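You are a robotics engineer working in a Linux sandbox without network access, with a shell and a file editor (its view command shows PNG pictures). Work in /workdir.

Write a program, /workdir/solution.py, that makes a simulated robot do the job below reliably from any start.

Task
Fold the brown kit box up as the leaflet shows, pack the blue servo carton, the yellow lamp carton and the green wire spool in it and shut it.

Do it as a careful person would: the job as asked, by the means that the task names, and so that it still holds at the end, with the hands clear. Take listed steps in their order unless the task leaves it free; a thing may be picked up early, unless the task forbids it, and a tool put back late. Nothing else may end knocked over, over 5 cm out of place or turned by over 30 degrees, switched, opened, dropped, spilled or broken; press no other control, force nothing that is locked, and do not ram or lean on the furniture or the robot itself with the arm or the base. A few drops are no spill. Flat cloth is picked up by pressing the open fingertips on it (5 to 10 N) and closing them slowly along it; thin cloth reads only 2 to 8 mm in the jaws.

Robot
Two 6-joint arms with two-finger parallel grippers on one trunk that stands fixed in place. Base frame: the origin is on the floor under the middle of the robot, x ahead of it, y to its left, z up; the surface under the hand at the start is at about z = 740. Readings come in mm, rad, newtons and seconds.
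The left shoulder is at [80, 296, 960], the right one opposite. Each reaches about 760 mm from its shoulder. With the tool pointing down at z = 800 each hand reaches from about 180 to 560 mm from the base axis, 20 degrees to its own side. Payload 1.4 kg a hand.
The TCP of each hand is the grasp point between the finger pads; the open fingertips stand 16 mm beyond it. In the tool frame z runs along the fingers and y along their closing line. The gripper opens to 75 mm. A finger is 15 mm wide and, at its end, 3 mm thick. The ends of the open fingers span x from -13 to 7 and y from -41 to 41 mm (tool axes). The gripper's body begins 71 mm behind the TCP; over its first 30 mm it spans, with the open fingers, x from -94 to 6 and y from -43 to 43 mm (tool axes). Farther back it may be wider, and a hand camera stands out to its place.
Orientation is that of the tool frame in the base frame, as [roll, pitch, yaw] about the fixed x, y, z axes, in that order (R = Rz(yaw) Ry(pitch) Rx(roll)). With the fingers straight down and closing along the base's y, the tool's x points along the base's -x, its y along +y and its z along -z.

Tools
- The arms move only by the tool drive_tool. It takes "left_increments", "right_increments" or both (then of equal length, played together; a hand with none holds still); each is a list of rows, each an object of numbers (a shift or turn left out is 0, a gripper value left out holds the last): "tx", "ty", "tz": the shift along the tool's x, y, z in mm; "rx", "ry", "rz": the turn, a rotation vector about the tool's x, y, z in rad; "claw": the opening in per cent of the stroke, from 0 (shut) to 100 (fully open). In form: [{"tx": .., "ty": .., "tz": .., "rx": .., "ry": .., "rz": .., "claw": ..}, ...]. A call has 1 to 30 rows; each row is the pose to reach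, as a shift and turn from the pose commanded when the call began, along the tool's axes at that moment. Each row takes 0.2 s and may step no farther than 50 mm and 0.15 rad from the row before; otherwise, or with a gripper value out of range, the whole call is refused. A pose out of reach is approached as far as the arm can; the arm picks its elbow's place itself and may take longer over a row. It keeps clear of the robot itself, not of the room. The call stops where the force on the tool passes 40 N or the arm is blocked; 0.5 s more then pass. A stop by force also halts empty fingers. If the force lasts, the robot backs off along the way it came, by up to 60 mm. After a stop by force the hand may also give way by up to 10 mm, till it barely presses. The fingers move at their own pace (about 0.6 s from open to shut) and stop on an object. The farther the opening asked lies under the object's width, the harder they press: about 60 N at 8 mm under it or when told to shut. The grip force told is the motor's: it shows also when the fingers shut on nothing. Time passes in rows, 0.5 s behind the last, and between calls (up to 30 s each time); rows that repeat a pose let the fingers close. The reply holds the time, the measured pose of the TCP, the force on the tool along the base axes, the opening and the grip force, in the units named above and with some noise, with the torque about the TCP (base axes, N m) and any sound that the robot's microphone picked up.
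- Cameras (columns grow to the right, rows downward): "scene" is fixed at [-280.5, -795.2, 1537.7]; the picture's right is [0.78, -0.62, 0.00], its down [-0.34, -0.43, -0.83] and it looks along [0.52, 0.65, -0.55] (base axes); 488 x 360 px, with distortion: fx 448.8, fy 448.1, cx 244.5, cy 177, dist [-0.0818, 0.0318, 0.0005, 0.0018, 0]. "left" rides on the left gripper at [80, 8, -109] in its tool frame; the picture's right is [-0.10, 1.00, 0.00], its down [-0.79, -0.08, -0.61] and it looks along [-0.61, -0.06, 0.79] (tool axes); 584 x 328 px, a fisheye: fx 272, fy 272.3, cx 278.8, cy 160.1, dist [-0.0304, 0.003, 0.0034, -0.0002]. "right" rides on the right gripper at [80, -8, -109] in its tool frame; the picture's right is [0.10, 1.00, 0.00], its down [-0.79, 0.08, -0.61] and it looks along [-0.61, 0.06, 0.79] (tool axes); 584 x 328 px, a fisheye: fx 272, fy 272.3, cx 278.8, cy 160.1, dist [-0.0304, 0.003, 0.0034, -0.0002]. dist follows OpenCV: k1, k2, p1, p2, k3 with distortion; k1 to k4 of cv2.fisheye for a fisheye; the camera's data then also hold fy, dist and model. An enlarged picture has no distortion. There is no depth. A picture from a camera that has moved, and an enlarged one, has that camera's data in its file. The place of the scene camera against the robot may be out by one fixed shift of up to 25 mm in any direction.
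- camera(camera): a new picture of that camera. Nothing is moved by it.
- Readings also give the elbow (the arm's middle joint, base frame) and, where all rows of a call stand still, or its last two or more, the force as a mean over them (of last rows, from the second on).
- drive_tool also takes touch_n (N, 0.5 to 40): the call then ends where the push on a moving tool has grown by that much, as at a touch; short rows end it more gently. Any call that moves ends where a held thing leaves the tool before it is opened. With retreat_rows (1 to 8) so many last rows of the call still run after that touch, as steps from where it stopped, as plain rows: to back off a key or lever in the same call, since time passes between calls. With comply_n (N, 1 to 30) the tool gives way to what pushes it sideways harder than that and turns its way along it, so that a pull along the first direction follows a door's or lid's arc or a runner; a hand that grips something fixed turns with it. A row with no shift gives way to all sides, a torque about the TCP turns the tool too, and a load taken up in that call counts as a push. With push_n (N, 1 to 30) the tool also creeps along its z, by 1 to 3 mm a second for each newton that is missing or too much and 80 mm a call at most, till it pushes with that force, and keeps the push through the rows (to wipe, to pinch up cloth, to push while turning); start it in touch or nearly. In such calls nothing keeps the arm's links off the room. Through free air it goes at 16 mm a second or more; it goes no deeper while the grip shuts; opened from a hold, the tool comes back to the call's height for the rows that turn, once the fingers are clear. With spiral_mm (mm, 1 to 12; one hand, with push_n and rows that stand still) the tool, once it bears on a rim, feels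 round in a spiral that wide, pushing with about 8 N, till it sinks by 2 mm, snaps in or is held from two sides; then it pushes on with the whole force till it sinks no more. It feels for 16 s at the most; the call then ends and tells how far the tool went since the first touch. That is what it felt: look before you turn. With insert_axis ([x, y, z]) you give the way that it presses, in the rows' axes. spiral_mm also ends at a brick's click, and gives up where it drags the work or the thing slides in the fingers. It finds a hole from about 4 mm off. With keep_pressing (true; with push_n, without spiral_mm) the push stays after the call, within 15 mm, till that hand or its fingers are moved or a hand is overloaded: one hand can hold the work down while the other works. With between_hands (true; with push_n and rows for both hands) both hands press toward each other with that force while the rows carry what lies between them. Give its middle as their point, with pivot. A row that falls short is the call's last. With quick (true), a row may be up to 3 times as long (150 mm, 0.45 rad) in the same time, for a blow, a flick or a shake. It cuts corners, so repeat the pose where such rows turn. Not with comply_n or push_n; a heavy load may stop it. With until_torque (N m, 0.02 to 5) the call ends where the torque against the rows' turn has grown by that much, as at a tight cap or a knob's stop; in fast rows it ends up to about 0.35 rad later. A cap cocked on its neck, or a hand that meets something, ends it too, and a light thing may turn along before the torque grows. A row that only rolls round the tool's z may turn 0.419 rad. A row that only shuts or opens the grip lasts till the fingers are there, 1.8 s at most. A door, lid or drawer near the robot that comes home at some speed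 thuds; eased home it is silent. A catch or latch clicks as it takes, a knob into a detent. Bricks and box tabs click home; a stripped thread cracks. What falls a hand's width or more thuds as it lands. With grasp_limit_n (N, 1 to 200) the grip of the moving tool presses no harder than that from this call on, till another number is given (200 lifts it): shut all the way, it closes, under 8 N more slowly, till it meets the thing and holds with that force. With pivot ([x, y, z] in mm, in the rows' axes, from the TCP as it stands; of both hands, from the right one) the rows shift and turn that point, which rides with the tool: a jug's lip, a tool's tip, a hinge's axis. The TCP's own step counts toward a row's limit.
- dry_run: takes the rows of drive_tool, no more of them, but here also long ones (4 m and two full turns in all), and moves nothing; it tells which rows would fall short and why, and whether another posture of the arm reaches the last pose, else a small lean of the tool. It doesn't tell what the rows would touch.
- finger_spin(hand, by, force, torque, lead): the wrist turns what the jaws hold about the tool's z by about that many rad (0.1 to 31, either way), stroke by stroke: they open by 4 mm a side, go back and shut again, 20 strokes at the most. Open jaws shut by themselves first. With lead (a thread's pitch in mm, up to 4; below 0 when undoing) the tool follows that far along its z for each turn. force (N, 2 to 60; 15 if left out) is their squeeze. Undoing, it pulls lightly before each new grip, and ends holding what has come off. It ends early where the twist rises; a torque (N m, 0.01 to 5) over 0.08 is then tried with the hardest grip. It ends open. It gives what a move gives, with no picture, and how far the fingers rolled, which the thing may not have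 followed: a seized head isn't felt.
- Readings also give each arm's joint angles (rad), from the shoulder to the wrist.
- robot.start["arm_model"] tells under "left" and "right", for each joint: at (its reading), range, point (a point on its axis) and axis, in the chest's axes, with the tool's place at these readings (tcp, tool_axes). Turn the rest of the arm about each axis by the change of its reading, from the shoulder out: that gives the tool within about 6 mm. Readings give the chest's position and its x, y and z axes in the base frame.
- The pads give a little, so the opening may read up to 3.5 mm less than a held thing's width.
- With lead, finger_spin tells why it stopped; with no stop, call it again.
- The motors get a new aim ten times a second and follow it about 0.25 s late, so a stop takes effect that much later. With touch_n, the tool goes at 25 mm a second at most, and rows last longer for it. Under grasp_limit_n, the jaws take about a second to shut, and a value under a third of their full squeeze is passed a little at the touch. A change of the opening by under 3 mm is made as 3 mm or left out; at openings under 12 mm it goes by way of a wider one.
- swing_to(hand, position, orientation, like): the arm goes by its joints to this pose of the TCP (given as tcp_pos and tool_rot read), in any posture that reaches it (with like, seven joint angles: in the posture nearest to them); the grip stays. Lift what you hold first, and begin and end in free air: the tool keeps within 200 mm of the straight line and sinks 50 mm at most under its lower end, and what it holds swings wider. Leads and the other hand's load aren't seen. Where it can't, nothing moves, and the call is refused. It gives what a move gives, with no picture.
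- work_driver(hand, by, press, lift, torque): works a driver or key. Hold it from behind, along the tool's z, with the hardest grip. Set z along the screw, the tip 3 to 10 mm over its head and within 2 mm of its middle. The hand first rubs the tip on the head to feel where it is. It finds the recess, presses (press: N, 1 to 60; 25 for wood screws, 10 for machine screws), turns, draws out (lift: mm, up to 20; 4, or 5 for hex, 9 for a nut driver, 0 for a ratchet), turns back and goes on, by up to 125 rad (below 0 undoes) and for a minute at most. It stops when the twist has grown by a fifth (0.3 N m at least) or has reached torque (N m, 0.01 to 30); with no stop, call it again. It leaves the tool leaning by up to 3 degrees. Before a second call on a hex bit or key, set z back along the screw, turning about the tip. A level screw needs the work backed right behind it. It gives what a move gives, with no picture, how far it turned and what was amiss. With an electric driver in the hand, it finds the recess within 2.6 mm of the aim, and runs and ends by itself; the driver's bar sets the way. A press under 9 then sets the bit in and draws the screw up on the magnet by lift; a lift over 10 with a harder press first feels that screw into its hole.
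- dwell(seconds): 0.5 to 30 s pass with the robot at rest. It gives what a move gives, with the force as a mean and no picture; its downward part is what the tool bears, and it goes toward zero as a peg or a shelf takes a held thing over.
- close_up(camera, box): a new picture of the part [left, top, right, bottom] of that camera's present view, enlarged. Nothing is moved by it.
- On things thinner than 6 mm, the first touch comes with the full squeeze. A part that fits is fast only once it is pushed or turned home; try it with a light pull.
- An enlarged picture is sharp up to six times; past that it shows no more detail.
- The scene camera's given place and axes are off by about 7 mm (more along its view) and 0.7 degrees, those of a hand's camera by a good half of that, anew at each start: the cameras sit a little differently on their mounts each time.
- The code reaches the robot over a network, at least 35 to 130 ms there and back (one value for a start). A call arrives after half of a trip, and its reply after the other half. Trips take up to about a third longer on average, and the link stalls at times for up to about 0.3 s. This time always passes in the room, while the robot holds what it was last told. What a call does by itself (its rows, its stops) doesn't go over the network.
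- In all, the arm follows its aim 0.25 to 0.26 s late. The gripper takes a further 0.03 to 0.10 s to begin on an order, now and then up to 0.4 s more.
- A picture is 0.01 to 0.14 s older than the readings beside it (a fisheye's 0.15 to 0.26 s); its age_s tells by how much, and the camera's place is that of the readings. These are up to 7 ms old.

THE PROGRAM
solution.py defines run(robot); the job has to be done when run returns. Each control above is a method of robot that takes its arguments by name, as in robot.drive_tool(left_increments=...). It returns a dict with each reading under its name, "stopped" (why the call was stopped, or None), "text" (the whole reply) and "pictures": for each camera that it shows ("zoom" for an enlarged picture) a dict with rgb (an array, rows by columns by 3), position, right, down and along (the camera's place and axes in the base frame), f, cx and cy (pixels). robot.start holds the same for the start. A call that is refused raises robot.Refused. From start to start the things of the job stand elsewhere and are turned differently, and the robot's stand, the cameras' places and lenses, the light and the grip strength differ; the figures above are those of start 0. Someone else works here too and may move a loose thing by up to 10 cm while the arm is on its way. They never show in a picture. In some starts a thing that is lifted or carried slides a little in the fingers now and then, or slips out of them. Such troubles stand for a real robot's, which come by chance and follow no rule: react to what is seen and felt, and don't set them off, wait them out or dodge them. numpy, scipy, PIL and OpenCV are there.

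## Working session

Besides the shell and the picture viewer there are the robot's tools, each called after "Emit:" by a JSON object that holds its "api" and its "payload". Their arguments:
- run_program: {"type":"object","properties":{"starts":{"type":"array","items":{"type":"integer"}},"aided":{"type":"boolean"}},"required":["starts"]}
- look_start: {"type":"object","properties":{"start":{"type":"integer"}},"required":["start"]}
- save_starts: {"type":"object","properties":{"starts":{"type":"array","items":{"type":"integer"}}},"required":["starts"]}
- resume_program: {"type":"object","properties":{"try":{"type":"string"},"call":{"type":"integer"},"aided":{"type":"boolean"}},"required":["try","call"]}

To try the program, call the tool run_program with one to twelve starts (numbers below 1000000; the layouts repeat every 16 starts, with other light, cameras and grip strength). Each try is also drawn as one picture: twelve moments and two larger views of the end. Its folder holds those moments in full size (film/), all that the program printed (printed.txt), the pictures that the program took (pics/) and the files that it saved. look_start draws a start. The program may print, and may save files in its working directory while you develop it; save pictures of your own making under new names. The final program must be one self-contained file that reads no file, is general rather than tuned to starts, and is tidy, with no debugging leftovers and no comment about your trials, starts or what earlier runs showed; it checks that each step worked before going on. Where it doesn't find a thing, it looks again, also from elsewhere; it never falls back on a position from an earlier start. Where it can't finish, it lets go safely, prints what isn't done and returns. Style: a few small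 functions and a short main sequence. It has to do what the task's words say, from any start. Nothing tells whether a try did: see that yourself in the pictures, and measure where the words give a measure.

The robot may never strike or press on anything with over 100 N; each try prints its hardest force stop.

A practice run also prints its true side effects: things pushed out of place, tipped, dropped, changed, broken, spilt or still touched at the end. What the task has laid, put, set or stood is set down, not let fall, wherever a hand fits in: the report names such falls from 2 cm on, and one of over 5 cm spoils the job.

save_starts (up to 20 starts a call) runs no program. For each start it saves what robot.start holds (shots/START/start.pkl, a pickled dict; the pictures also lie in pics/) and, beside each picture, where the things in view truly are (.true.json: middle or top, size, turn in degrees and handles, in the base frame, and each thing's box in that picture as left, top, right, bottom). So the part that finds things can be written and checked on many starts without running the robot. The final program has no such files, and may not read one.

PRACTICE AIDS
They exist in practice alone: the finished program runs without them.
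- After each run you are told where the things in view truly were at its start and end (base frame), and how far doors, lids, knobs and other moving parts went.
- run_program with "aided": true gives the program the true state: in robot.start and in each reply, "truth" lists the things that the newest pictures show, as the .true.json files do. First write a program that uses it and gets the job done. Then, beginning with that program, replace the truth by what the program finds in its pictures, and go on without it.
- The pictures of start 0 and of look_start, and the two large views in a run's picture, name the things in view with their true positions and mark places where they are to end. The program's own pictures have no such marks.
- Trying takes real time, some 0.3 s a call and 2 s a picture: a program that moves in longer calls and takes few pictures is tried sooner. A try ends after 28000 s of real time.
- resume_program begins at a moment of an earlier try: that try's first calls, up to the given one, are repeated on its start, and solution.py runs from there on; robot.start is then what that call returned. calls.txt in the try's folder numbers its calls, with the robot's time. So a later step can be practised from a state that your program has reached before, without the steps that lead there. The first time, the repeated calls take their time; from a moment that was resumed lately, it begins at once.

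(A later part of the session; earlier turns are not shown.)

```bash
cd /workdir/dev; ls; cat p6_fold.py
```

```text
an10.py
an11.py
an12.py
an2.py
an3.py
an4.py
an5.py
an6.py
an7.py
an8.py
an9.py
build.sh
cal0.pkl
call.sh
fake.py
last.sh
layouts.py
lib.py
lib2.py
mk.sh
old_p4_hand.py
old_p6_pad.py
old_p6_pry.py
old_x_common.py
outline.pkl
p1_geom.py
p2_cam.py
p3_box.py
p3_tmp.py
p4_hand.py
p6_fold.py
t1.py
t2.py
t3.py
t4.py
t5.py
t6.py
t7.py
tr.py
vis0.py
x1.py
x10.py
x11.py
x12.py
x13.py
x14.py
x15.py
x2.py
x3.py
x4.py
x5.py
x6.py
x7.py
x8.py
x9.py
x_common.py


# ---------------------------------------------------------------- folding

DOWN = rot(Y, 180)
TIP = np.array([-1.0, 0.0, TIP_Z])
HOLD_N = 17.0
FRONT = ("front wall", "wall top", "inner wall")


def set_of(peak):
    """The angle that a crease springs back to."""
    return 0.62 * np.maximum(peak - 15, 0)


def low_corner(turns):
    """The tool's x of the fingertips' lower corner."""
    return -1 - 7 * np.sign(turns[..., 2, 0].round(3))


def pry(rig, name):
    """One finger holds the card down, the other takes a flap's edge, and the hand tilts."""
    box, flat, tabs = rig.box, Box(rig.box.pose).frame(name), name == "inner wall"
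    edge = apply(inv(flat) @ box.frame(name), (BOUNDS[name][1][0] - 3 * tabs, 0, -CARD / 2))
    back = min(70.5 - edge[0], 32)
    wide, narrow = 75, edge[0] + back
    along, lean, side, tilt = grid(np.linspace(-1, 1, 7) * (20 if tabs else 58), np.arange(-36, 37, 6), (1, -1), (42, 35, 28, 21))
    turns = rot(X, lean) @ rot(Z, 90 * side) @ DOWN

    def tips(width):
        return np.c_[low_corner(turns), side * (width / 2 + 1.5), 0 * side + TIP_Z]

    def poses(width, slope, height=0):
        return flat @ frame((-back, 0, CARD / 2 + height) + np.multiply.outer(along, Y), rot(-Y, slope) @ turns) @ frame(-tips(width))

    hover = max(edge[2], 0) + 45
    lying = ["table", name, *(panel for panel in PANELS if box.frame(panel)[2, 2] > 0.7)]
    hand, n = rig.choose(np.stack([poses(wide, -2, hover), poses(wide, -2), poses(narrow, tilt)], 1), wide,
                         [box, box, box.folded({name: 60})], lying, abs(lean) / 70 + abs(along) / 400 + (42 - tilt) / 50)
    hand.approach(poses(wide, -2, hover)[n], wide)
    flat = Box(rig.box.pose).frame(name)
    press, grip, tip = -19 * Z, 12 if edge[2] < 1.5 else 8, tips(narrow)[n]
    between = tip * (1, 0.5 if edge[2] < 1.5 else 0.8, 1)
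    rows = hand.plan(poses(wide, -2, hover)[n]) + hand.plan(poses(wide, -2, 8)[n]) + hand.plan(poses(wide, -2)[n], step=8)
    rows += hand.plan(hand.goal, force=press, point=between) + hand.plan(poses(narrow, -2)[n], narrow, press, between)
    hand.drive(rows + hand.plan(hand.goal, 0, press, between)[-1:] * 2, grip)
    trace(hand, 'squeezed')
    hand.move(poses(narrow - 4, tilt)[n], force=press, point=tip, step=35, grip=grip)
    trace(hand, 'tilted')
    rows = hand.plan(poses(wide, tilt)[n], wide, press / 4, tip)
    hand.drive(rows + hand.plan(poses(wide, tilt / 2, 25)[n]) + hand.plan(poses(wide, -2, 75)[n], step=30))
    observe(hand)
    print('pry', name, hand.side, 'along', along[n], 'lean', lean[n], 'side', side[n], 'tilt', tilt[n], '->', show(rig.box))


def pinches(rig, name, reach):
    """Tool poses in a panel's frame that take it by its faces, no farther out than reach, and their lean from its crease."""
    (low, high), random = BOUNDS[name], rig.random
    tips = random.uniform((6, low[1] + 10, 0), (reach, high[1] - 10, 0), (2500, 3))
    lean, side = random.uniform(-60, 60, len(tips)), random.choice((0, 180), len(tips))
    turns = rot(Z, lean) @ rot(Y, -90) @ rot(Z, side + 90)
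    return frame(tips, turns) @ frame(-TIP), lean


def twist(rig, name, peak):
    """Pinch a raised flap, turn it to the peak angle and let it spring back."""
    box, rest, length = rig.box, rig.box.angles[name], BOUNDS[name][1][0]
    grips, lean = pinches(rig, name, length - 19)
    start = np.minimum(rest + rig.random.uniform(0, 36, len(grips)), max(rest, 95))
    end = np.where(np.arange(len(grips)) % 2, peak, rig.random.uniform(min(peak, max(110, 20 + rest / 0.62)), peak, len(grips)))
    final = np.maximum(rest, set_of(end))

    def paths(box):
        opened = [box.frame(name, angle) @ frame(-offset[:, None] * Z) @ grips
                  for angle, offset in ((start, length / 2 * np.sin(np.radians(start - rest))), (final, 0 * final))]
        turning = [box.frame(name, start + k * (end - start)) @ grips for k in (0, 0.5, 1)]
        return np.stack([opened[0] @ frame(-45 * Z), opened[0], *turning, opened[1], opened[1] @ frame(-45 * Z)], 1)

    boxes = [box, box, *[box.folded({name: angle}) for angle in (70, 105, peak, 80, 80)]]
    cost = (peak - end) / 25 + abs(lean) / 150 + (start - rest) / 120 + apply_each(grips, TIP)[:, 0] / 150
    hand, n = rig.choose(paths(box), (50, 50, 3, 3, 3, 30, 30), boxes, [name], cost)
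    hand.approach(paths(box)[n, 0], 50)
    path, at = paths(rig.box)[n], lambda angle: rig.box.frame(name, angle) @ grips[n]
    hand.move(*path[:2])
    hand.drive(hand.plan(path[2], 20) + hand.plan(path[2], 0)[-1:] * 3)
    trace(hand, 'pinched')
    hand.move(*map(at, np.linspace(start[n], end[n], 7)), force=-4 * Z)
    trace(hand, 'twisted')
    rows = [row for angle in np.linspace(end[n], final[n], 4) for row in hand.plan(at(angle))]
    hand.drive(rows + hand.plan(path[5], 30) * 2 + hand.plan(path[6]))
    observe(hand)
    print('twist', name, hand.side, apply(grips[n], TIP), 'lean', lean[n].round(), start[n].round(), end[n].round(), '->', show(rig.box))


def leanings(tilts):
    """Turns of the tool in which the fingers lean from straight down in all directions."""
    tilt, heading, roll = grid(tilts, np.arange(0, 360, 30), np.arange(0, 360, 30))
    keep = (tilt > 0) | (heading == 0)
    return (rot(rot(Z, heading) @ X, tilt) @ rot(Z, roll) @ DOWN)[keep]


def team(rig, stages, touched, cost, holds, span, shared):
    """Choose a hand and a path through the stages, and a pose in which the other hand holds the base for the first of them."""
    boxes, poses, widths, _ = zip(stages[0], *stages)
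    paths = np.stack([frame(55 * Z) @ poses[0], *poses[1:]], 1)
    holds = np.stack([frame(height * Z) @ holds for height in (70, 0)], 1)
    price, options = 2 + 2 * holds[:, 1, 2, 2], []
    for hand in rig.hands:
        works, ease = hand.shortlist(paths, widths, boxes, touched, cost)
        helps, steady = hand.other.shortlist(holds, span, (boxes[0], boxes[shared]), ["base", "table", *touched[1:] * bool(span)], rig.random.uniform(0, 0.6, len(holds)))
        for n, own in list(zip(works, ease))[:60:1 + len(works) // 30] if len(helps) else ():
            balls = np.array([hand.chain.balls(*step) for step in zip(paths[n, :shared + 1], widths)])
            merit = np.minimum(np.minimum(steady, own), (gap(balls[:, None], hand.other.chain.balls(holds[helps, 1], span)).min(0) - 20) / 25)
            k = np.argmax(np.where(merit > 0, merit - price[helps], -9))
            options += [(merit[k] - price[helps[k]] - cost[n], hand, paths[n], holds[helps[k], 1])] * int(merit[k] > 0)
    if not options:
        raise OutOfReach("the work is out of reach of two hands")
    print('team', round(max(o[0] for o in options), 2))
    return max(options, key=lambda option: option[0])[1:]


def take_places(hand, path, hold, span):
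    """The other hand holds the base down and this one goes to its start; gives the rest of the path as the box now stands."""
    helper, rig = hand.other, hand.rig
    path, hold = inv(rig.box.pose) @ path, inv(rig.box.pose) @ hold
    if gap(hand.chain.balls(hand.goal, hand.width), helper.chain.balls(frame(np.outer((0, 70), Z)) @ rig.box.pose @ hold, span)).min() < 40:
        hand.park()
    helper.travel(frame(70 * Z) @ rig.box.pose @ hold, span)
    if span:
        observe(helper)
    helper.move(frame(12 * Z) @ rig.box.pose @ hold)
    hold = frame(apply(helper.goal, TIP) - apply(helper.pose(), TIP)) @ rig.box.pose @ hold
    helper.drive(helper.plan(frame(-2 * Z) @ hold, step=8) + helper.plan(helper.goal, force=-HOLD_N * Z, point=TIP))
    print('hold', helper.side, apply(inv(rig.box.pose) @ helper.pose(), (6, 0, TIP_Z)), (inv(rig.box.pose) @ helper.pose())[:3, 2].round(2).tolist())
    hand.travel(rig.box.pose @ path[0], 0)
    observe(hand)
    path = rig.box.pose @ path
    hand.move(path[0], frame(10 * Z) @ path[1])
    print('work', hand.side, (inv(rig.box.pose) @ path[1])[:3, [0, 2, 3]].T.round(2).tolist())
    return path[1:]


def bend(hand, poses, stages, most, held=True):
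    """Follow the poses against the card's spring, adding force up to the most where the hand falls short.

    Where the other hand holds the base, it holds against the push."""
    helper, extra = hand.other, np.zeros(3)
    anchor = apply(helper.pose(), TIP)
    for pose, (_, _, width, force) in zip(poses, stages):
        for _ in range(2):
            rows = hand.plan(frame((apply(helper.pose(), TIP) - anchor) * (1, 1, 0)) @ pose, width, force + extra, TIP, step=15)
            holding = helper.plan(helper.goal, force=-(force + extra) * (0.7, 0.7, 0) - HOLD_N * Z, point=TIP) if held else ()
            if not hand.drive(rows, 40, holding):
                return
            lag = apply(hand.goal, TIP) - apply(hand.pose(), TIP)
            trace(hand, f'{force @ rig_axes(hand)} {extra @ rig_axes(hand)} lag{lag @ rig_axes(hand)} {(apply(helper.pose(), TIP) - anchor) @ rig_axes(hand)}')
            extra = extra + 0.5 * hand.shortfall(TIP)
            extra *= min(1, most / (norm(extra) + 1e-9))
            if norm(lag) < 6 or norm(extra) > 0.99 * most:
                break


def touching(box, name, spot, turns):
    """Poses with these turns in which the shut fingers, their tip led toward a spot of a panel, first touch its outer face."""
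    z = np.arange(TIP_Z, -45, -1.5)
    x, y = np.interp(z, *FINGER_SLOPE) + 1.8 * (z > 15), 0.95 + np.interp(z, *FINGER_THICKNESS)
    points = np.vstack([np.c_[a + 0 * z, s * b, z] for a, b in ((FINGER_EDGE_X, y), (x, y / 2 + 1.5)) for s in (1, -1)])
    panel, (low, high) = box.frame(name), BOUNDS[name]
    local = (*spot, 0) + (points - TIP) @ np.swapaxes(turns, -1, -2) @ panel[:3, :3]
    facing = ((local[..., :2] > low[:2]) & (local[..., :2] < high[:2])).all(-1)
    back = np.where(facing, local[..., 2], 0).max(-1) + CARD / 2
    return frame(apply(panel, (*spot, 0) - np.multiply.outer(back, Z)), turns) @ frame(-TIP)


def push_ear(rig, name, peak):
    """Push an ear round with the shut fingers, so far that it springs back to square."""
    rest, turns, stages = rig.box.angles[name], rig.box.pose[:3, :3] @ leanings((0, 10, 20, 30)), []
    for angle in (rest - 20, *np.linspace(rest + 20, peak, int((peak - rest) / 25)), peak):
        box = rig.box.folded({name: angle})
        spring = box.frame(name)[:3, 2] * 0.03 * np.clip(angle - max(rest, set_of(angle)), 0, None)
        stages.append((box.folded({name: max(angle, rest)}), touching(box, name, (36, 0), turns), 0, spring))
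    inward = unit(4 * rig.box.frame(name, 45)[:3, 2] * (1, 1, 0) - 10 * Z)
    spots = apply(rig.box.pose, rig.random.uniform((-60, -55, CARD + 2), (60, 55, CARD + 2), (2000, 3)))
    holds = frame(spots, rig.random.choice(leanings((0, 12, 24, 36)), len(spots))) @ frame(-TIP)
    hand, path, hold = team(rig, stages, [name, PANELS[name][0]], norm(turns[:, :, 2] - inward, axis=1), holds, 0, len(stages))
    path, helper = take_places(hand, path, hold, 0), hand.other
    bend(hand, path, stages, 3)
    back = [pose for pose, (box, *_) in zip(path, stages) if box.angles[name] > 55][::-1]
    hand.drive([row for pose in (*back, frame(60 * Z) @ back[-1]) for row in hand.plan(pose)],
               others=helper.plan(helper.goal, force=-HOLD_N * Z, point=TIP))
    helper.move(helper.goal, frame(70 * Z) @ helper.goal)
    observe(hand)
    print('->', show(rig.box))


# Creases of the front wall, the wall top and the inner wall; where the leading fingertip is, from the front wall's crease
# toward the lid and upward; the fingers' tilt and opening; the push toward the lid and upward.
RAISE = (((0, 26, 2), (-112, 7), 42, 0, (0, 0)), ((0, 26, 2), (-84, 8), 42, 0, (0, 0)),
         ((8, 40, 6), (-68, 26), 44, 0, (1.5, 0.7)), ((18, 45, 8), (-57, 47), 46, 0, (2, 1)),
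         ((35, 47, 8), (-38, 63), 50, 25, (2, 1)), ((52, 48, 8), (-15, 70), 54, 50, (1.5, 0)),
         ((66, 52, 9), (3, 70), 55, 46, (1.5, -1.8)), ((75, 54, 9), (12, 70), 54, 44, (2, -2.5)),
         ((83, 54, 9), (19, 69), 52, 42, (3.5, -3)), ((90, 54, 9), (25, 67), 50, 41, (5, -4)), ((90, 54, 9), (26, 65), 48, 40, (4, -6)))
WRAP = (((90, 60, 10), (28, 62), 42, 40, (0, -6)), ((90, 74, 12), (35, 54), 28, 42, (-1, -8)),
        ((90, 86, 20), (38, 42), 15, 41, (-1, -9)), ((90, 90, 36), (35, 31), 7, 37, (-1, -9)),
        ((90, 90, 50), (31, 24), 3, 32, (0, -9)), ((90, 90, 64), (24, 18), 0, 25, (0, -9)),
        ((90, 90, 78), (16, 14), 0, 17, (0, -6)), ((90, 90, 90), (3, 12), 0, 0, (0, -3)))


def roll_front(rig):
    """Push the front wall up, roll its top over the ears and squeeze the inner wall down into its slots.

    Till the top bears on the ears, the other hand's open fingers stand behind them."""
    along, lean, side = grid((-15, 0, 15), np.arange(-32, 33, 4), (1, -1))
    stages = []
    for angles, (y, z), tilt, width, force in RAISE + WRAP:
        turns = rot(X, tilt) @ rot(Y, lean) @ rot(Z, 90 + 90 * side) @ DOWN
        tips = np.c_[low_corner(turns), -side * (width / 2 + 3 * (sum(angles) < 170)), 0 * side + TIP_Z]
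        poses = rig.box.pose @ frame((0, y - 81.5, z) + np.multiply.outer(along, X), turns) @ frame(-tips)
        stages.append((rig.box.folded(dict(zip(FRONT, angles))), poses, width, rig.box.pose[:3, :3] @ (0, *force)))
    tilt = np.arange(28, 39, 2)
    holds = rig.box.pose @ frame(np.c_[0 * tilt, 0 * tilt - 76, CARD + 14 * np.sin(np.radians(tilt))], rot(X, -tilt) @ rot(Z, 90) @ DOWN) @ frame((-6, 0, -TIP_Z))
    hand, path, hold = team(rig, stages, ["table", *FRONT, "right front ear", "left front ear"], abs(lean) / 80 + abs(along) / 100, holds, 75, len(RAISE))
    path, helper = take_places(hand, path, hold, 75), hand.other
    bend(hand, path, stages[:len(RAISE)], 4)
    for c in ('left', 'right'): rig.robot.camera(camera=c)
    hand.move(hand.goal, force=-6 * Z, point=TIP)
    helper.move(helper.goal, helper.goal @ frame(-100 * Z), frame(80 * rig.box.pose[:3, 1]) @ helper.goal @ frame(-100 * Z))
    trace(hand, 'left')
    bend(hand, path[len(RAISE):], stages[len(RAISE):], 8, False)
    hand.move(path[-1], path[-1], frame(90 * Z) @ path[-1], width=40)
    observe(hand)
    print('->', show(rig.box))


def fold_up(rig, name, least):
    """Fold a flap so far that it springs back to upright."""
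    for _ in range(9):
        if rig.box.angles[name] >= least:
            return
        if "ear" in name:
            push_ear(rig, name, 147)
            continue
        try:
            twist(rig, name, 150) if rig.box.angles[name] > 25 else pry(rig, name)
        except OutOfReach:
            pry(rig, name)
    raise Trouble(f"the {name} does not stay folded")
```

```bash
cd /workdir/dev; cat p1_geom.py p3_box.py; cat x_common.py; cat x15.py; cat mk.sh
```

```text
import cv2
import numpy as np
from numpy.linalg import inv, norm
from scipy.ndimage import map_coordinates
from scipy.spatial.transform import Rotation

TABLE_Z = 740.0
ROBOT_BLOCKS = (((-200, -445, 805), (162, 445, 885)), ((10, 250, 885), (115, 350, 1000)), ((10, -350, 885), (115, -250, 1000)))
X, Y, Z = np.eye(3)


# ---------------------------------------------------------------- rigid frames

def frame(position=(0, 0, 0), rotation=np.eye(3)):
    """One pose, or an array of poses."""
    T = np.zeros(np.broadcast_shapes(np.shape(position)[:-1], np.shape(rotation)[:-2]) + (4, 4))
    T[..., :3, :3], T[..., :3, 3], T[..., 3, 3] = rotation, position, 1
    return T


def rot(axis, degrees):
    angle = np.radians(degrees)[..., None, None]
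    K = np.cross(np.eye(3), unit(axis)[..., None, :])
    return np.eye(3) + np.sin(angle) * K + (1 - np.cos(angle)) * K @ K


def unit(v):
    return np.asarray(v, float) / (norm(v, axis=-1, keepdims=True) + 1e-12)


def exp6(v):
    return frame(v[:3], Rotation.from_rotvec(v[3:6]).as_matrix())


def log6(T):
    return np.r_[T[:3, 3], Rotation.from_matrix(T[:3, :3]).as_rotvec()]


def apply(T, points):
    return np.asarray(points, float) @ T[:3, :3].T + T[:3, 3]


def apply_each(poses, point):
    return poses[..., :3, :3] @ point + poses[..., :3, 3]


def grid(*values):
    """All combinations, as one array for each list of values."""
    return [a.ravel() for a in np.meshgrid(*values, indexing="ij")]


def block_distance(points, low, high):
    outside = points - np.clip(points, low, high)
    return np.sqrt(np.einsum("...k,...k", outside, outside))


def turn_about(point, axis, degrees):
    R = rot(axis, degrees)
    return frame(point - R @ point, R)


# ---------------------------------------------------------------- kinematics

class Chain:
    """Forward and inverse kinematics of one arm, from the robot's own arm model."""

    JOINTS = [0, 1, 3, 4, 5, 6]
    FINGER_BALLS = 8
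    MASSES = (0.0, 1.5, 1.0, 0.5, 0.4, 0.7)

    def __init__(self, start, side):
        model = start["arm_model"][side]
        chest = frame(start["chest position"], np.transpose(start["chest axes"]))
        self.at = np.array(model["at"])[self.JOINTS]
        self.low, self.high = np.array(model["range"])[self.JOINTS].T
        self.points = apply(chest, model["point"])[self.JOINTS]
        self.axes = unit(model["axis"])[self.JOINTS] @ chest[:3, :3].T
        self.tool = chest @ frame(model["tcp"], Rotation.from_matrix(np.transpose(model["tool_axes"])).as_matrix())
        self.sign = np.sign(self.axes[0, 2])
        tool, p, _ = self.joints(np.array([0, 0, 0, 0, np.pi / 2, 0]))
        self.base = p[0, :2]
        self.shoulder = np.array([p[1, 0] - p[0, 0], p[1, 2]])
        self.upper, self.lower, self.link = norm(p[2] - p[1]), norm(p[3] - p[2]), p[4, 2] - p[3, 2]
        self.bend = np.arctan2(p[3, 0] - p[2, 0], p[3, 2] - p[2, 2])
        self.wrist = apply(inv(tool), p[3] + self.link * Z)

    def joints(self, q):
        """Tool pose, and a point on each joint's axis with the axis' direction, for joint angles (..., 6)."""
        turns = rot(self.axes, np.degrees(q - self.at))
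        T = frame(self.points - (turns @ self.points[..., None])[..., 0], turns)
        for k in range(1, 6):
            T[..., k, :, :] = T[..., k - 1, :, :] @ T[..., k, :, :]
        points, axes = ((T[..., :3, :3] @ v[..., None])[..., 0] for v in (self.points, self.axes))
        return T[..., 5, :, :] @ self.tool, points + T[..., :3, 3], axes

    def pose(self, q):
        return self.joints(q)[0]

    def sweep(self, start, end):
        """Tool poses from one set of joint angles to another, a row apart."""
        rate = [self.jacobian(start + k * (end - start)) @ (end - start) for k in (0, 0.5, 1)]
        count = int(max(max(norm(v[:3]) / 40, norm(v[3:]) / 0.118) for v in rate)) + 1
        return self.pose(np.linspace(start, end, count + 1)[1:])

    def jacobian(self, q):
        T, points, axes = self.joints(q)
        return np.c_[np.cross(axes, T[:3, 3] - points), axes].T

    def gravity(self, q):
        """Rough torque of the links' weight on each joint, in N m."""
        T, points, axes = self.joints(q)
        ends = np.vstack([points[1:], apply(T, (-44, 0, -60))])
        moments = np.cross((points + ends)[None] / 2 - points[:, None], -Z) * np.array(self.MASSES)[:, None]
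        return 0.0098 * np.triu(np.einsum("jmk,jk->jm", moments, axes)).sum(1)

    def solve(self, T):
        """Joint angles for tool poses (..., 4, 4) and the room left to the nearest limit, in rad."""
        w = T[..., :3, :3] @ self.wrist + T[..., :3, 3]
        heading = np.arctan2(w[..., 1] - self.base[1], w[..., 0] - self.base[0])
        c, s = np.cos(heading), np.sin(heading)
        x, z = (np.stack([c * T[..., 0, k] + s * T[..., 1, k], c * T[..., 1, k] - s * T[..., 0, k], T[..., 2, k]], -1)
                for k in (0, 2))
        pitch = np.arctan2(z[..., 0], z[..., 2]) % (2 * np.pi)
        x0 = np.stack([np.cos(pitch), 0 * pitch, -np.sin(pitch)], -1)
        roll = np.arctan2((x * np.cross(z, x0)).sum(-1), (x * x0).sum(-1))
        r = norm(w[..., :2] - self.base, axis=-1) - self.shoulder[0] - self.link * np.sin(pitch)
        h = w[..., 2] - self.shoulder[1] - self.link * np.cos(pitch)
        cosine = (r * r + h * h - self.upper ** 2 - self.lower ** 2) / (2 * self.upper * self.lower)
        knee = np.arccos(np.clip(cosine, -1, 1))
        lift = np.arctan2(r, h) - np.arctan2(self.lower * np.sin(knee), self.upper + self.lower * np.cos(knee))
        elbow = knee - self.bend
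        q = np.stack([self.sign * heading, lift, elbow, pitch - lift - elbow,
                      np.pi / 2 - self.sign * np.arcsin(np.clip(z[..., 1], -1, 1)), self.sign * roll], -1)
        room = np.minimum(q - self.low, self.high - q).min(-1)
        return q, np.minimum(room, np.where(cosine < 1, (knee - 0.25) / 2, 0.875 - cosine))

    def balls(self, T, opening):
        """Balls (x, y, z, radius) that cover the hand, the wrist and the forearm at tool poses (..., 4, 4)."""
        half = opening / 2
        finger = np.array([(-1, half + 1.5, 11, 6), (-6, half + 3, -3, 11), (-8, half + 6, -25, 15), (-28, half + 7, -33, 13)])
        body = [*[(x, y, -57, 17) for x in (-9, -33, -57, -80) for y in (-half - 14, half + 14)],
                *[(x, y, -78, 20) for x in (-12, -44, -76) for y in (-26, 26)], (-80, 0, -102, 18),
                *[(-44, 0, z, 32) for z in (-105, -140, -175)],
                *[(x, 0, -124, 13) for x in (5, 30, 55)], (90, -8 * self.sign, -122, 36)]
        hand = np.vstack([finger, finger * (1, -1, 1, 1), body])
        centres = hand[:, :3] @ np.swapaxes(T[..., :3, :3], -1, -2) + T[..., None, :3, 3]
        q = self.solve(T)[0]
        heading, lift, pitch = self.sign * q[..., :1], q[..., 1:2], q[..., 1:4].sum(-1, keepdims=True)
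        out = np.cos(heading) * X + np.sin(heading) * Y
        link, across = np.sin(pitch) * out + np.cos(pitch) * Z, np.sin(pitch) * Z - np.cos(pitch) * out
        wrist = T[..., :3, :3] @ self.wrist + T[..., :3, 3]
        knuckle = wrist - self.link * link
        elbow = (np.r_[self.base, self.shoulder[1]] + (self.shoulder[0] + self.upper * np.sin(lift)) * out
                 + self.upper * np.cos(lift) * Z)
        arm = [wrist + 66 * across, knuckle + 25 * link + 40 * across, *[knuckle + k * (elbow - knuckle) for k in np.arange(0, 1.1, 0.2)]]
        centres = np.concatenate([centres, np.stack(arm, -2)], -2)
        radii = np.r_[hand[:, 3], 40, 35, [45] * 6]
        return np.concatenate([centres, np.broadcast_to(radii[:, None], centres.shape[:-1] + (1,))], -1)


def gap(a, b):
    """Least distance between two sets of balls."""
    p, q = a[..., :3], np.swapaxes(b[..., :3], -1, -2)
    squares = (p * p).sum(-1, keepdims=True) + (q * q).sum(-2, keepdims=True) - 2 * p @ q
    return (np.sqrt(abs(squares)) - a[..., :, None, 3] - b[..., None, :, 3]).min((-1, -2))


# ---------------------------------------------------------------- the box

CARD = 3.0


def strip(*half):
    """A panel that is symmetric about the blank's long axis, from its right half."""
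    return [*half, *[(-x, y) for x, y in half[::-1]]]


# Name: parent, a point on the crease, the way from the crease into the flat panel, outline. The box frame lies
# under the middle of the base, with x toward the right side and y toward the lid.
PANELS = {
    "base": (None, (0, 0), (1, 0), strip((91.5, -81.5), (91.5, 81.5))),
    "front wall": ("base", (0, -81.5), (0, -1), strip((92.2, -129.5), (92.2, -81.5))),
    "wall top": ("front wall", (0, -129.5), (0, -1), strip((88.6, -136.4), (89, -129.5))),
    "inner wall": ("wall top", (0, -136.4), (0, -1),
                   strip((33, -182.1), (35, -185.2), (65, -185.2), (67, -182.1), (85.9, -182.1), (88.6, -136.4))),
    "back wall": ("base", (0, 81.5), (0, 1), strip((91.4, 81.5), (91.4, 130))),
    "lid": ("back wall", (0, 130), (0, 1), strip((87.4, 130), (87.4, 282.8))),
    "lid flap": ("lid", (0, 282.8), (0, 1), strip((82, 282.8), (70.4, 322.7))),
}
for word, s in (("right", 1), ("left", -1)):
    for name, parent, crease, way, outline in (
            ("side", "base", (91.5, 0), (1, 0), [(91.5, -78.4), (139.5, -78.4), (139.5, 78.4), (91.5, 78.4)]),
            ("front ear", word + " side", (116, -78.4), (0, -1),
             [(95.1, -137.8), (127.6, -137.8), (137.6, -117.7), (137.6, -78.4), (95.1, -78.4)]),
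            ("back ear", word + " side", (116, 78.4), (0, 1),
             [(94.8, 78.4), (137.5, 78.4), (137.5, 114.1), (127.4, 134.2), (94.8, 134.2)]),
            ("lid wing", "lid", (87.4, 220), (1, 0), [(87.4, 136.1), (95.3, 138.5), (103.7, 144.2), (112.4, 154.4), (120.4, 167.4),
                                                      (126.8, 180.8), (126.8, 260.8), (87.4, 276.2)])):
        PANELS[f"{word} {name}"] = (parent, (s * crease[0], crease[1]), (s * way[0], way[1]), [(s * x, y) for x, y in outline[::s]])


def crease_frame(name):
    """A panel's frame in the flat blank: x from its crease into it, y along the crease, z out of its inner face."""
    _, point, way, _ = PANELS[name]
    return frame((*point, CARD / 2), np.c_[(*way, 0), np.cross(Z, (*way, 0)), Z])


JOINTS = {name: (inv(crease_frame(parent)) if parent else np.eye(4)) @ crease_frame(name) for name, (parent, *_) in PANELS.items()}
OUTLINES = {name: apply(inv(crease_frame(name)), [(x, y, CARD / 2) for x, y in PANELS[name][3]]) for name in PANELS}
BOUNDS = {name: (points.min(0) - CARD / 2 * Z, points.max(0) + CARD / 2 * Z) for name, points in OUTLINES.items()}


class Box:
    """Where the box stands and how far each crease is folded, in degrees."""

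    def __init__(self, pose, angles=None):
        self.pose, self.angles = pose, {**dict.fromkeys(PANELS, 0.0), **(angles or {})}

    def folded(self, angles):
        return Box(self.pose, {**self.angles, **angles})

    def frame(self, name, angle=None):
        """A panel's frame in the base frame; with an angle, as if its own crease were folded that far."""
        parent = PANELS[name][0]
        return (self.frame(parent) if parent else self.pose) @ JOINTS[name] @ frame(rotation=rot(-Y, self.angles[name] if angle is None else angle))

    def distances(self, points):
        """From points (..., 3) to each panel."""
        T, (low, high) = inv([self.frame(name) for name in PANELS]), np.swapaxes(list(BOUNDS.values()), 0, 1)
        local = (points @ T[:, :3, :3].reshape(-1, 3).T).reshape(*points.shape[:-1], len(T), 3) + T[:, :3, 3]
        return block_distance(local, low, high)

import pickle, time, os
np.set_printoptions(precision=1,suppress=True,linewidth=200)
LOG=[]; TRUE={}; TRACE=[]
def truth(rig):
    r=rig.reply
    for t in r.get('truth',[]):
        n=t['name'][14:] or 'base'
        if t['name'].startswith('brown kit box') and n in PANELS:
            if 'moves' in t: TRUE[n]=t['now']
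            if n=='base': TRUE['pose']=frame([t['centre'][0],t['centre'][1],740],rot(Z,t['yaw']))
    b=Box(TRUE['pose'],{k:v for k,v in TRUE.items() if k!='pose'})
    pts=[(apply(inv(b.pose)@b.frame(n),(BOUNDS[n][0]+BOUNDS[n][1])/2),t['centre']) for t in r.get('truth',[]) for n in [t['name'][14:]] if t['name'].startswith('brown kit box') and n in ('lid','lid flap','inner wall','front wall','back wall') and 'centre' in t]
    num=den=0
    for p,c in pts:
        d=apply(inv(b.pose),c); num+=p[0]*d[1]-p[1]*d[0]; den+=p[:2]@p[:2]
    b.pose=b.pose@frame(rotation=rot(Z,np.degrees(num/(den+100**2))))
    return b
SHORT={''.join(w[0] for w in k.split()):k for k in PANELS}
def show(b): return {s:round(float(b.angles[k])) for s,k in SHORT.items() if abs(b.angles[k])>1.5}
def rig_axes(h): return h.rig.box.pose[:3,:3]
def trace(h,tag):
    r=h.rig.reply
    TRACE.append(dict(tag=tag,side=h.side,reply={k:v for k,v in r.items() if k!='pictures'},box=h.rig.box.pose,hands=[dict(command=g.command,goal=g.goal,load=g.load,lead=g.lead,pose=g.pose(),reading=g.reading(),width=g.width) for g in h.rig.hands]))
    if 'truth' in r: print('  ',tag,f"w{h.opening():.0f}"*(h.opening()>1),(r['stopped'] or '')[:30],' '.join(f'{k}{v}' for k,v in show(truth(h.rig)).items() if abs(v-h.rig.box.angles[SHORT[k]])>1.5))
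def true_observe(hand):
    rig=hand.rig; pic=hand.picture(); t=truth(rig); old=rig.box
    rig.box=Box(rig.shift@t.pose,t.angles)
    LOG.append(dict(side=hand.side,pic=pic,pose=hand.pose(),mount=hand.mount,true=(rig.box.pose,rig.box.angles),prior=(old.pose,old.angles),balls=[h.chain.balls(h.pose(),h.opening()) for h in rig.hands]))
if 'observe' not in globals(): observe=true_observe
def save_state(rig,name='state.pkl'):
    pickle.dump(([{k:v for k,v in h.__dict__.items() if k not in('rig','chain')} for h in rig.hands],(rig.box.pose,rig.box.angles),[h.chain.__dict__ for h in rig.hands],{k:v for k,v in rig.__dict__.items() if k not in('robot','hands','box','reply')},TRUE),open(name,'wb'))
def mark(rig,tag):
    rig.reply=rig.robot.dwell(seconds=.55); save_state(rig,tag+'.pkl'); print('MARK',tag,round(rig.reply['clock'],1))
def load_state(robot,path):
    ds,B,cs,*rest=pickle.load(open('/workdir/runs/'+path,'rb')); rig=Rig.__new__(Rig); rig.robot=robot; rig.hands=[]; rig.random=np.random.default_rng(0)
    rig.reply=robot.dwell(seconds=.5)
    for d,c in zip(ds,cs):
        h=Hand.__new__(Hand); h.load=np.zeros(6); h.width=75.; h.unsure=False; h.__dict__.update(d); h.rig=rig; h.chain=Chain.__new__(Chain); h.chain.__dict__.update(c); rig.hands.append(h)
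        h.__dict__.pop('reply',None); h.home=h.pointing((250,-400*h.chain.sign,1000),0,0)
    if rest: rig.__dict__.update(rest[0]); TRUE.update(rest[1]); rig.box=Box(*B)
    else: rig.box=Box(B); rig.shift=B@inv(truth(rig).pose)
    RIG[:]=[rig]; return rig
RIG=[]
def run(robot):
    try: main(Spy(robot))
    except Trouble as e: print('TROUBLE',e)
    finally:
        pickle.dump(LOG,open('log.pkl','wb')); pickle.dump(TRACE,open('trace.pkl','wb'))
        if RIG: mark(RIG[0],'end')
class Spy:
    """prints what the robot says beyond its readings"""
    def __init__(s,robot): s.r=robot; s.start=robot.start; s.Refused=robot.Refused
    def __getattr__(s,name):
        f=getattr(s.r,name)
        def g(**k):
            r=f(**k)
            if name in('drive_tool','swing_to'):
                odd=[l for l in r['text'].split('\n') if l.strip() and not l.startswith(('clock','left_','right_','chest','truth','stops so far')) and 'joints allow' not in l]
                if odd: print('  SAYS',r['clock'],' | '.join(odd)[:260])
            return r
        return g
def main(robot):
    rig=load_state(robot,'034_start2/pried.pkl')
    roll_front(rig)
#!/bin/sh
cd /workdir/dev; cat p1_geom.py p2_cam.py p3_box.py p4_hand.py $(ls p5_*.py 2>/dev/null) p6_fold.py $(ls p7_*.py 2>/dev/null) > lib2.py; cat lib2.py x_common.py $1 > ../solution.py; python3 -m py_compile ../solution.py
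```

```bash
cd /workdir/dev; cat p4_hand.py
```

```text
# ---------------------------------------------------------------- the hands

class Trouble(Exception):
    """A step did not work and the job cannot go on."""


class OutOfReach(Trouble):
    """No hand can do a move where the box stands."""


class Hand:
    """One arm. Poses are true poses in the base frame; the readings' errors are calibrated out."""

    STIFFNESS = np.array([80.0, 80.0, 80.0, 10.0, 10.0, 10.0])
    FLEX = np.array([0, 0.0005, 0.002, 0.008, 0.008, 0])
    FRICTION = np.array([0.003, 0.006, 0.004, 0.003, 0.003, 0.004])
    MOST_YIELD = 0.29

    def __init__(self, rig, side):
        start = rig.robot.start
        self.rig, self.side, self.chain = rig, side, Chain(start, side)
        self.offsets, self.lead, self.load = np.zeros((3, 6))
        self.command = self.reading()
        self.goal, self.width, self.unsure = self.pose(), self.opening(), True
        self.mount = inv(self.reading()) @ camera_pose(start["pictures"][side])
        self.home = self.pointing((250, -400 * self.chain.sign, 1000), 0, 0)

    @property
    def other(self):
        return self.rig.hands[self.side == "left"]

    def pointing(self, position, tilt, roll):
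        """The pose in which the fingers point down and, by the tilt, away from the arm's base."""
        away = np.asarray(position)[..., :2] - self.chain.base
        heading = np.degrees(np.arctan2(away[..., 1], away[..., 0]))
        return frame(position, rot(Z, heading) @ rot(Y, 180 - tilt) @ rot(Z, roll))

    def reading(self):
        rotation = Rotation.from_euler("xyz", self.rig.reply[self.side + "_tool_rot"])
        return frame(self.rig.reply[self.side + "_tcp_pos"], rotation.as_matrix())

    def opening(self):
        return self.rig.reply[self.side + "_gripper_width"]

    def torque(self):
        """What the joints press with, from how far they trail their command."""
        lag = self.chain.solve(self.command)[0] - self.chain.solve(self.reading())[0]
        return self.STIFFNESS * (lag - np.clip(lag, -0.008, 0.008))

    def joint_error(self, q, torque=0):
        return self.offsets + self.FLEX * (self.chain.gravity(q) - torque)

    def pose(self, reading=None):
        reading, torque = (self.reading(), self.torque()) if reading is None else (reading, 0)
        q = self.chain.solve(reading)[0]
        return self.chain.pose(q + self.joint_error(q, torque)) @ inv(self.chain.pose(q)) @ reading

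    def command_for(self, pose):
        q = self.chain.solve(pose)[0]
        aim = q - self.joint_error(q - self.offsets, self.load) + self.lead + self.load / self.STIFFNESS
        return self.chain.pose(aim) @ inv(self.chain.pose(q)) @ pose

    def plan(self, pose, width=None, force=(0, 0, 0), point=(0, 0, TIP_Z), step=20.0):
        """Commands and openings that lead to a pose in which the tool's point presses with a force.

        Each joint is led by what its friction holds it back, and by what it yields under the force."""
        width = self.width if width is None else width
        q, end = self.chain.solve(self.goal)[0], self.chain.solve(pose)[0]
        J = self.chain.jacobian(end)
        load = J.T @ np.r_[force, np.cross(pose[:3, :3] @ point, force)] / 1000
        load /= max(1, norm(J[3:] @ (load / self.STIFFNESS)) / self.MOST_YIELD)
        d, give = log6(inv(self.goal) @ pose), J @ ((load - self.load) / self.STIFFNESS)
        count = int(max((norm(d[:3]) + norm(give[:3])) / step, (norm(d[3:]) + norm(give[3:])) / min(0.125, step * 0.008),
                        abs(width - self.width) / 40)) + 1
        start, rows = (self.goal, self.load, self.width), []
        for k in np.arange(1, count + 1) / count:
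            self.goal = start[0] @ exp6(d * k)
            self.load, self.width = start[1] + k * (load - start[1]), start[2] + k * (width - start[2])
            last, q = q, self.chain.solve(self.goal)[0]
            self.lead = np.clip(self.lead + 2 * (q - last), -self.FRICTION, self.FRICTION)
            rows.append((self.command_for(self.goal), self.width))
        return rows

    def increments(self, rows):
        steps = [[*log6(inv(self.command) @ command), np.clip(width / 0.75, 0, 100)] for command, width in rows]
        self.command = rows[-1][0]
        return {self.side + "_increments": [dict(zip(("tx", "ty", "tz", "rx", "ry", "rz", "claw"), map(float, s))) for s in steps]}

    def drive(self, rows, grip=200, others=()):
        """Play the rows, along with those of the other hand; False where the robot stopped them."""
        count = max(len(rows), len(others))
        jobs = [(hand, own + own[-1:] * (count - len(own))) for hand, own in ((self, rows), (self.other, others)) if own]
        for k in range(0, count, 30):
            call = {key: value for hand, own in jobs for key, value in hand.increments(own[k:k + 30]).items()}
            self.rig.reply = self.rig.robot.drive_tool(**call, grasp_limit_n=grip)
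            cut = [hand for hand, _ in jobs if self.rig.reply["stopped"] or f"{hand.side} hand out of reach" in self.rig.reply["text"]]
            for hand in cut:
                hand.command, hand.load, hand.unsure = hand.reading(), np.zeros(6), True
                hand.goal = hand.pose()
            if cut:
                return False
        return True

    def shortfall(self, point):
        """The force that would take the tool's point the rest of the way to its goal."""
        J = self.chain.jacobian(self.chain.solve(self.goal)[0])
        J = J[:3] + np.cross(J[3:].T, self.goal[:3, :3] @ point).T
        return np.linalg.solve(J / self.STIFFNESS @ J.T / 1000, apply(self.goal, point) - apply(self.pose(), point))

    def move(self, *poses, grip=200, **how):
        return self.drive([row for pose in poses for row in self.plan(pose, **how)], grip)

    def swing(self, pose):
        """Go through free air by the joints; this also makes the commanded pose known."""
        self.goal, self.unsure, (self.lead, self.load) = pose, False, np.zeros((2, 6))
        self.command = self.command_for(pose)
        self.rig.reply = self.rig.robot.swing_to(hand=self.side, position=self.command[:3, 3].tolist(),
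                                                 orientation=Rotation.from_matrix(self.command[:3, :3]).as_euler("xyz").tolist())

    def clearance(self, poses, width, box, touched=()):
        """Least distance to the robot's shelf, the table and the box; the fingers may touch the named things."""
        balls = self.chain.balls(poses, width)
        points = balls[..., :3]
        near = np.concatenate([box.distances(points), points[..., 2:] - TABLE_Z,
                               np.stack([block_distance(points, *block) for block in ROBOT_BLOCKS], -1)], -1)
        near[..., :Chain.FINGER_BALLS, [[*PANELS, "table"].index(name) for name in touched]] = np.inf
        return (near.min(-1) - balls[..., 3]).min(-1)

    def shortlist(self, paths, widths, boxes, touched, cost):
        """The paths (n, k, 4, 4) that this arm can follow, best first, and their ease: 1 is easy, 0 is at a limit."""
        q, room = self.chain.solve(paths)
        ease = np.minimum(np.minimum(room / 0.3, (2.55 - q[..., 2]) / 0.4).min(-1), 1)
        ease[abs(np.diff(q, axis=1)).max((1, 2)) > 2] = 0
        order = np.argsort(cost - ease + self.rig.random.uniform(0, 0.1, len(ease)))
        order, found = order[ease[order] > 0], np.zeros(0, int)
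        while len(order) and len(found) < 150:
            some, order = order[:200], order[200:]
            for k, (box, width) in enumerate(zip(boxes, np.broadcast_to(widths, len(boxes)))):
                ease[some] = np.minimum(ease[some], self.clearance(paths[some, k], width, box, touched) / 6)
                some = some[ease[some] > 0]
            found = np.r_[found, some]
        found = found[np.argsort((cost - ease)[found])]
        return found, ease[found]

    def route(self, pose, width):
        """Poses along a way by the joints that keeps clear of everything; two bends in it are tried here and there."""
        start, end = self.chain.solve(self.goal)[0], self.chain.solve(pose)[0]
        avoid, random = self.other.chain.balls(self.other.goal, self.other.width), self.rig.random
        bends, best = np.linspace(start, end, 5)[[1, 3]], (np.inf, None)
        for trial in range(300):
            tried = bends + (trial > 0) * random.normal(0, random.choice((0.05, 0.15, 0.35)), (2, 6)) * random.permutation((trial % 2, 1))[:, None]
            stops = [start, *np.clip(tried, self.chain.low + 0.08, self.chain.high - 0.08), end]
            T = np.concatenate([[self.goal], *map(self.chain.sweep, stops, stops[1:])])
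            free = np.minimum(self.clearance(T, width, self.rig.box), gap(self.chain.balls(T, width), avoid) - 20)
            steps = np.arange(len(T))
            lack = np.minimum(25, np.minimum(free[0] + 2 * steps, free[-1] + 2 * steps[::-1]) - 4) - free
            if lack.clip(0).sum() + len(T) / 2 < best[0]:
                bends, best = tried, (lack.clip(0).sum() + len(T) / 2, lack.max(), [*T[1:-1], pose])
            if best[1] <= 0:
                break
        if best[1] > 15:
            raise Trouble(f"no free way for the {self.side} hand")
        return best[2]

    def travel(self, pose, width=None):
        for step in (44, 20, 10):
            width = self.width if width is None else width
            if self.move(*self.route(pose, width), width=width, step=step):
                return self.swing(pose) if self.unsure else None
        raise Trouble(f"the {self.side} arm is blocked")

    def approach(self, pose, width):
        """Go to where a piece of work begins, with the other hand out of the way, and look at the box."""
        self.other.park()
        self.travel(pose, width)
        observe(self)

    def park(self):
        if norm(log6(inv(self.goal) @ self.home)) > 1:
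            self.travel(self.home)

    def picture(self):
        self.rig.reply = self.rig.robot.dwell(seconds=0.5)
        return self.rig.robot.camera(camera=self.side)["pictures"][self.side]


class Rig:
    """The robot, its last readings and what is known of the box."""

    def __init__(self, robot):
        self.robot, self.reply, self.box = robot, robot.start, None
        self.random = np.random.default_rng(0)
        self.hands = [Hand(self, "left"), Hand(self, "right")]

    def choose(self, paths, width, boxes, touched, cost):
        """The hand and the number of the path that suit best."""
        options = [(ease - cost[n], hand, n) for hand in self.hands
                   for n, ease in zip(*hand.shortlist(paths, width, boxes, touched, cost))]
        if not options:
            raise OutOfReach("the work is out of reach")
        return max(options, key=lambda option: option[0])[1:]
```

```bash
cd /workdir/dev; sed -i 's/rot(X, -tilt) @ rot(Z, 90) @ DOWN) @ frame((-6, 0, -TIP_Z))/rot(X, -tilt) @ rot(Z, -90) @ DOWN) @ frame((-6, 0, -TIP_Z))/' p6_fold.py; grep -n "rot(Z, -90)" p6_fold.py; ./mk.sh x15.py; cat t6.py; OMP_NUM_THREADS=1 python3 t6.py 2>&1 | tail -40
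```

```text
221:    holds = rig.box.pose @ frame(np.c_[0 * tilt, 0 * tilt - 76, CARD + 14 * np.sin(np.radians(tilt))], rot(X, -tilt) @ rot(Z, -90) @ DOWN) @ frame((-6, 0, -TIP_Z))
from fake import *
import time
globals().update({k:v for k,v in vars(S).items() if not k.startswith('__')})
S.observe=lambda h:None; S.trace=lambda *a:None
rb=Fake(2); rig=S.Rig(rb)
A={'right side':78,'left side':78,'wall top':26,'inner wall':2,**{f'{a} {b} ear':78 for a in('left','right') for b in('front','back')}}
for x,y,yaw in [(402,-156,207),(402,-100,190),(400,-60,180),(400,0,180),(450,-50,180),(350,-50,180),(400,-50,160),(400,-50,140),(400,-120,160),(450,50,160)]:
    rig.box=Box(frame((x,y,740),rot(Z,yaw)),A); t=time.time(); print((x,y,yaw))
    try:
        for h in rig.hands: h.swing(h.home)
        S.roll_front(rig)
    except Trouble as e: print(e)
    print(round(time.time()-t,1))
(402, -156, 207)
the work is out of reach of two hands
0.2
(402, -100, 190)
the work is out of reach of two hands
0.1
(400, -60, 180)
the work is out of reach of two hands
0.1
(400, 0, 180)
the work is out of reach of two hands
0.1
(450, -50, 180)
the work is out of reach of two hands
0.1
(350, -50, 180)
the work is out of reach of two hands
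0.1
(400, -50, 160)
the work is out of reach of two hands
0.1
(400, -50, 140)
the work is out of reach of two hands
0.1
(400, -120, 160)
the work is out of reach of two hands
0.1
(450, 50, 160)
the work is out of reach of two hands
0.2
```

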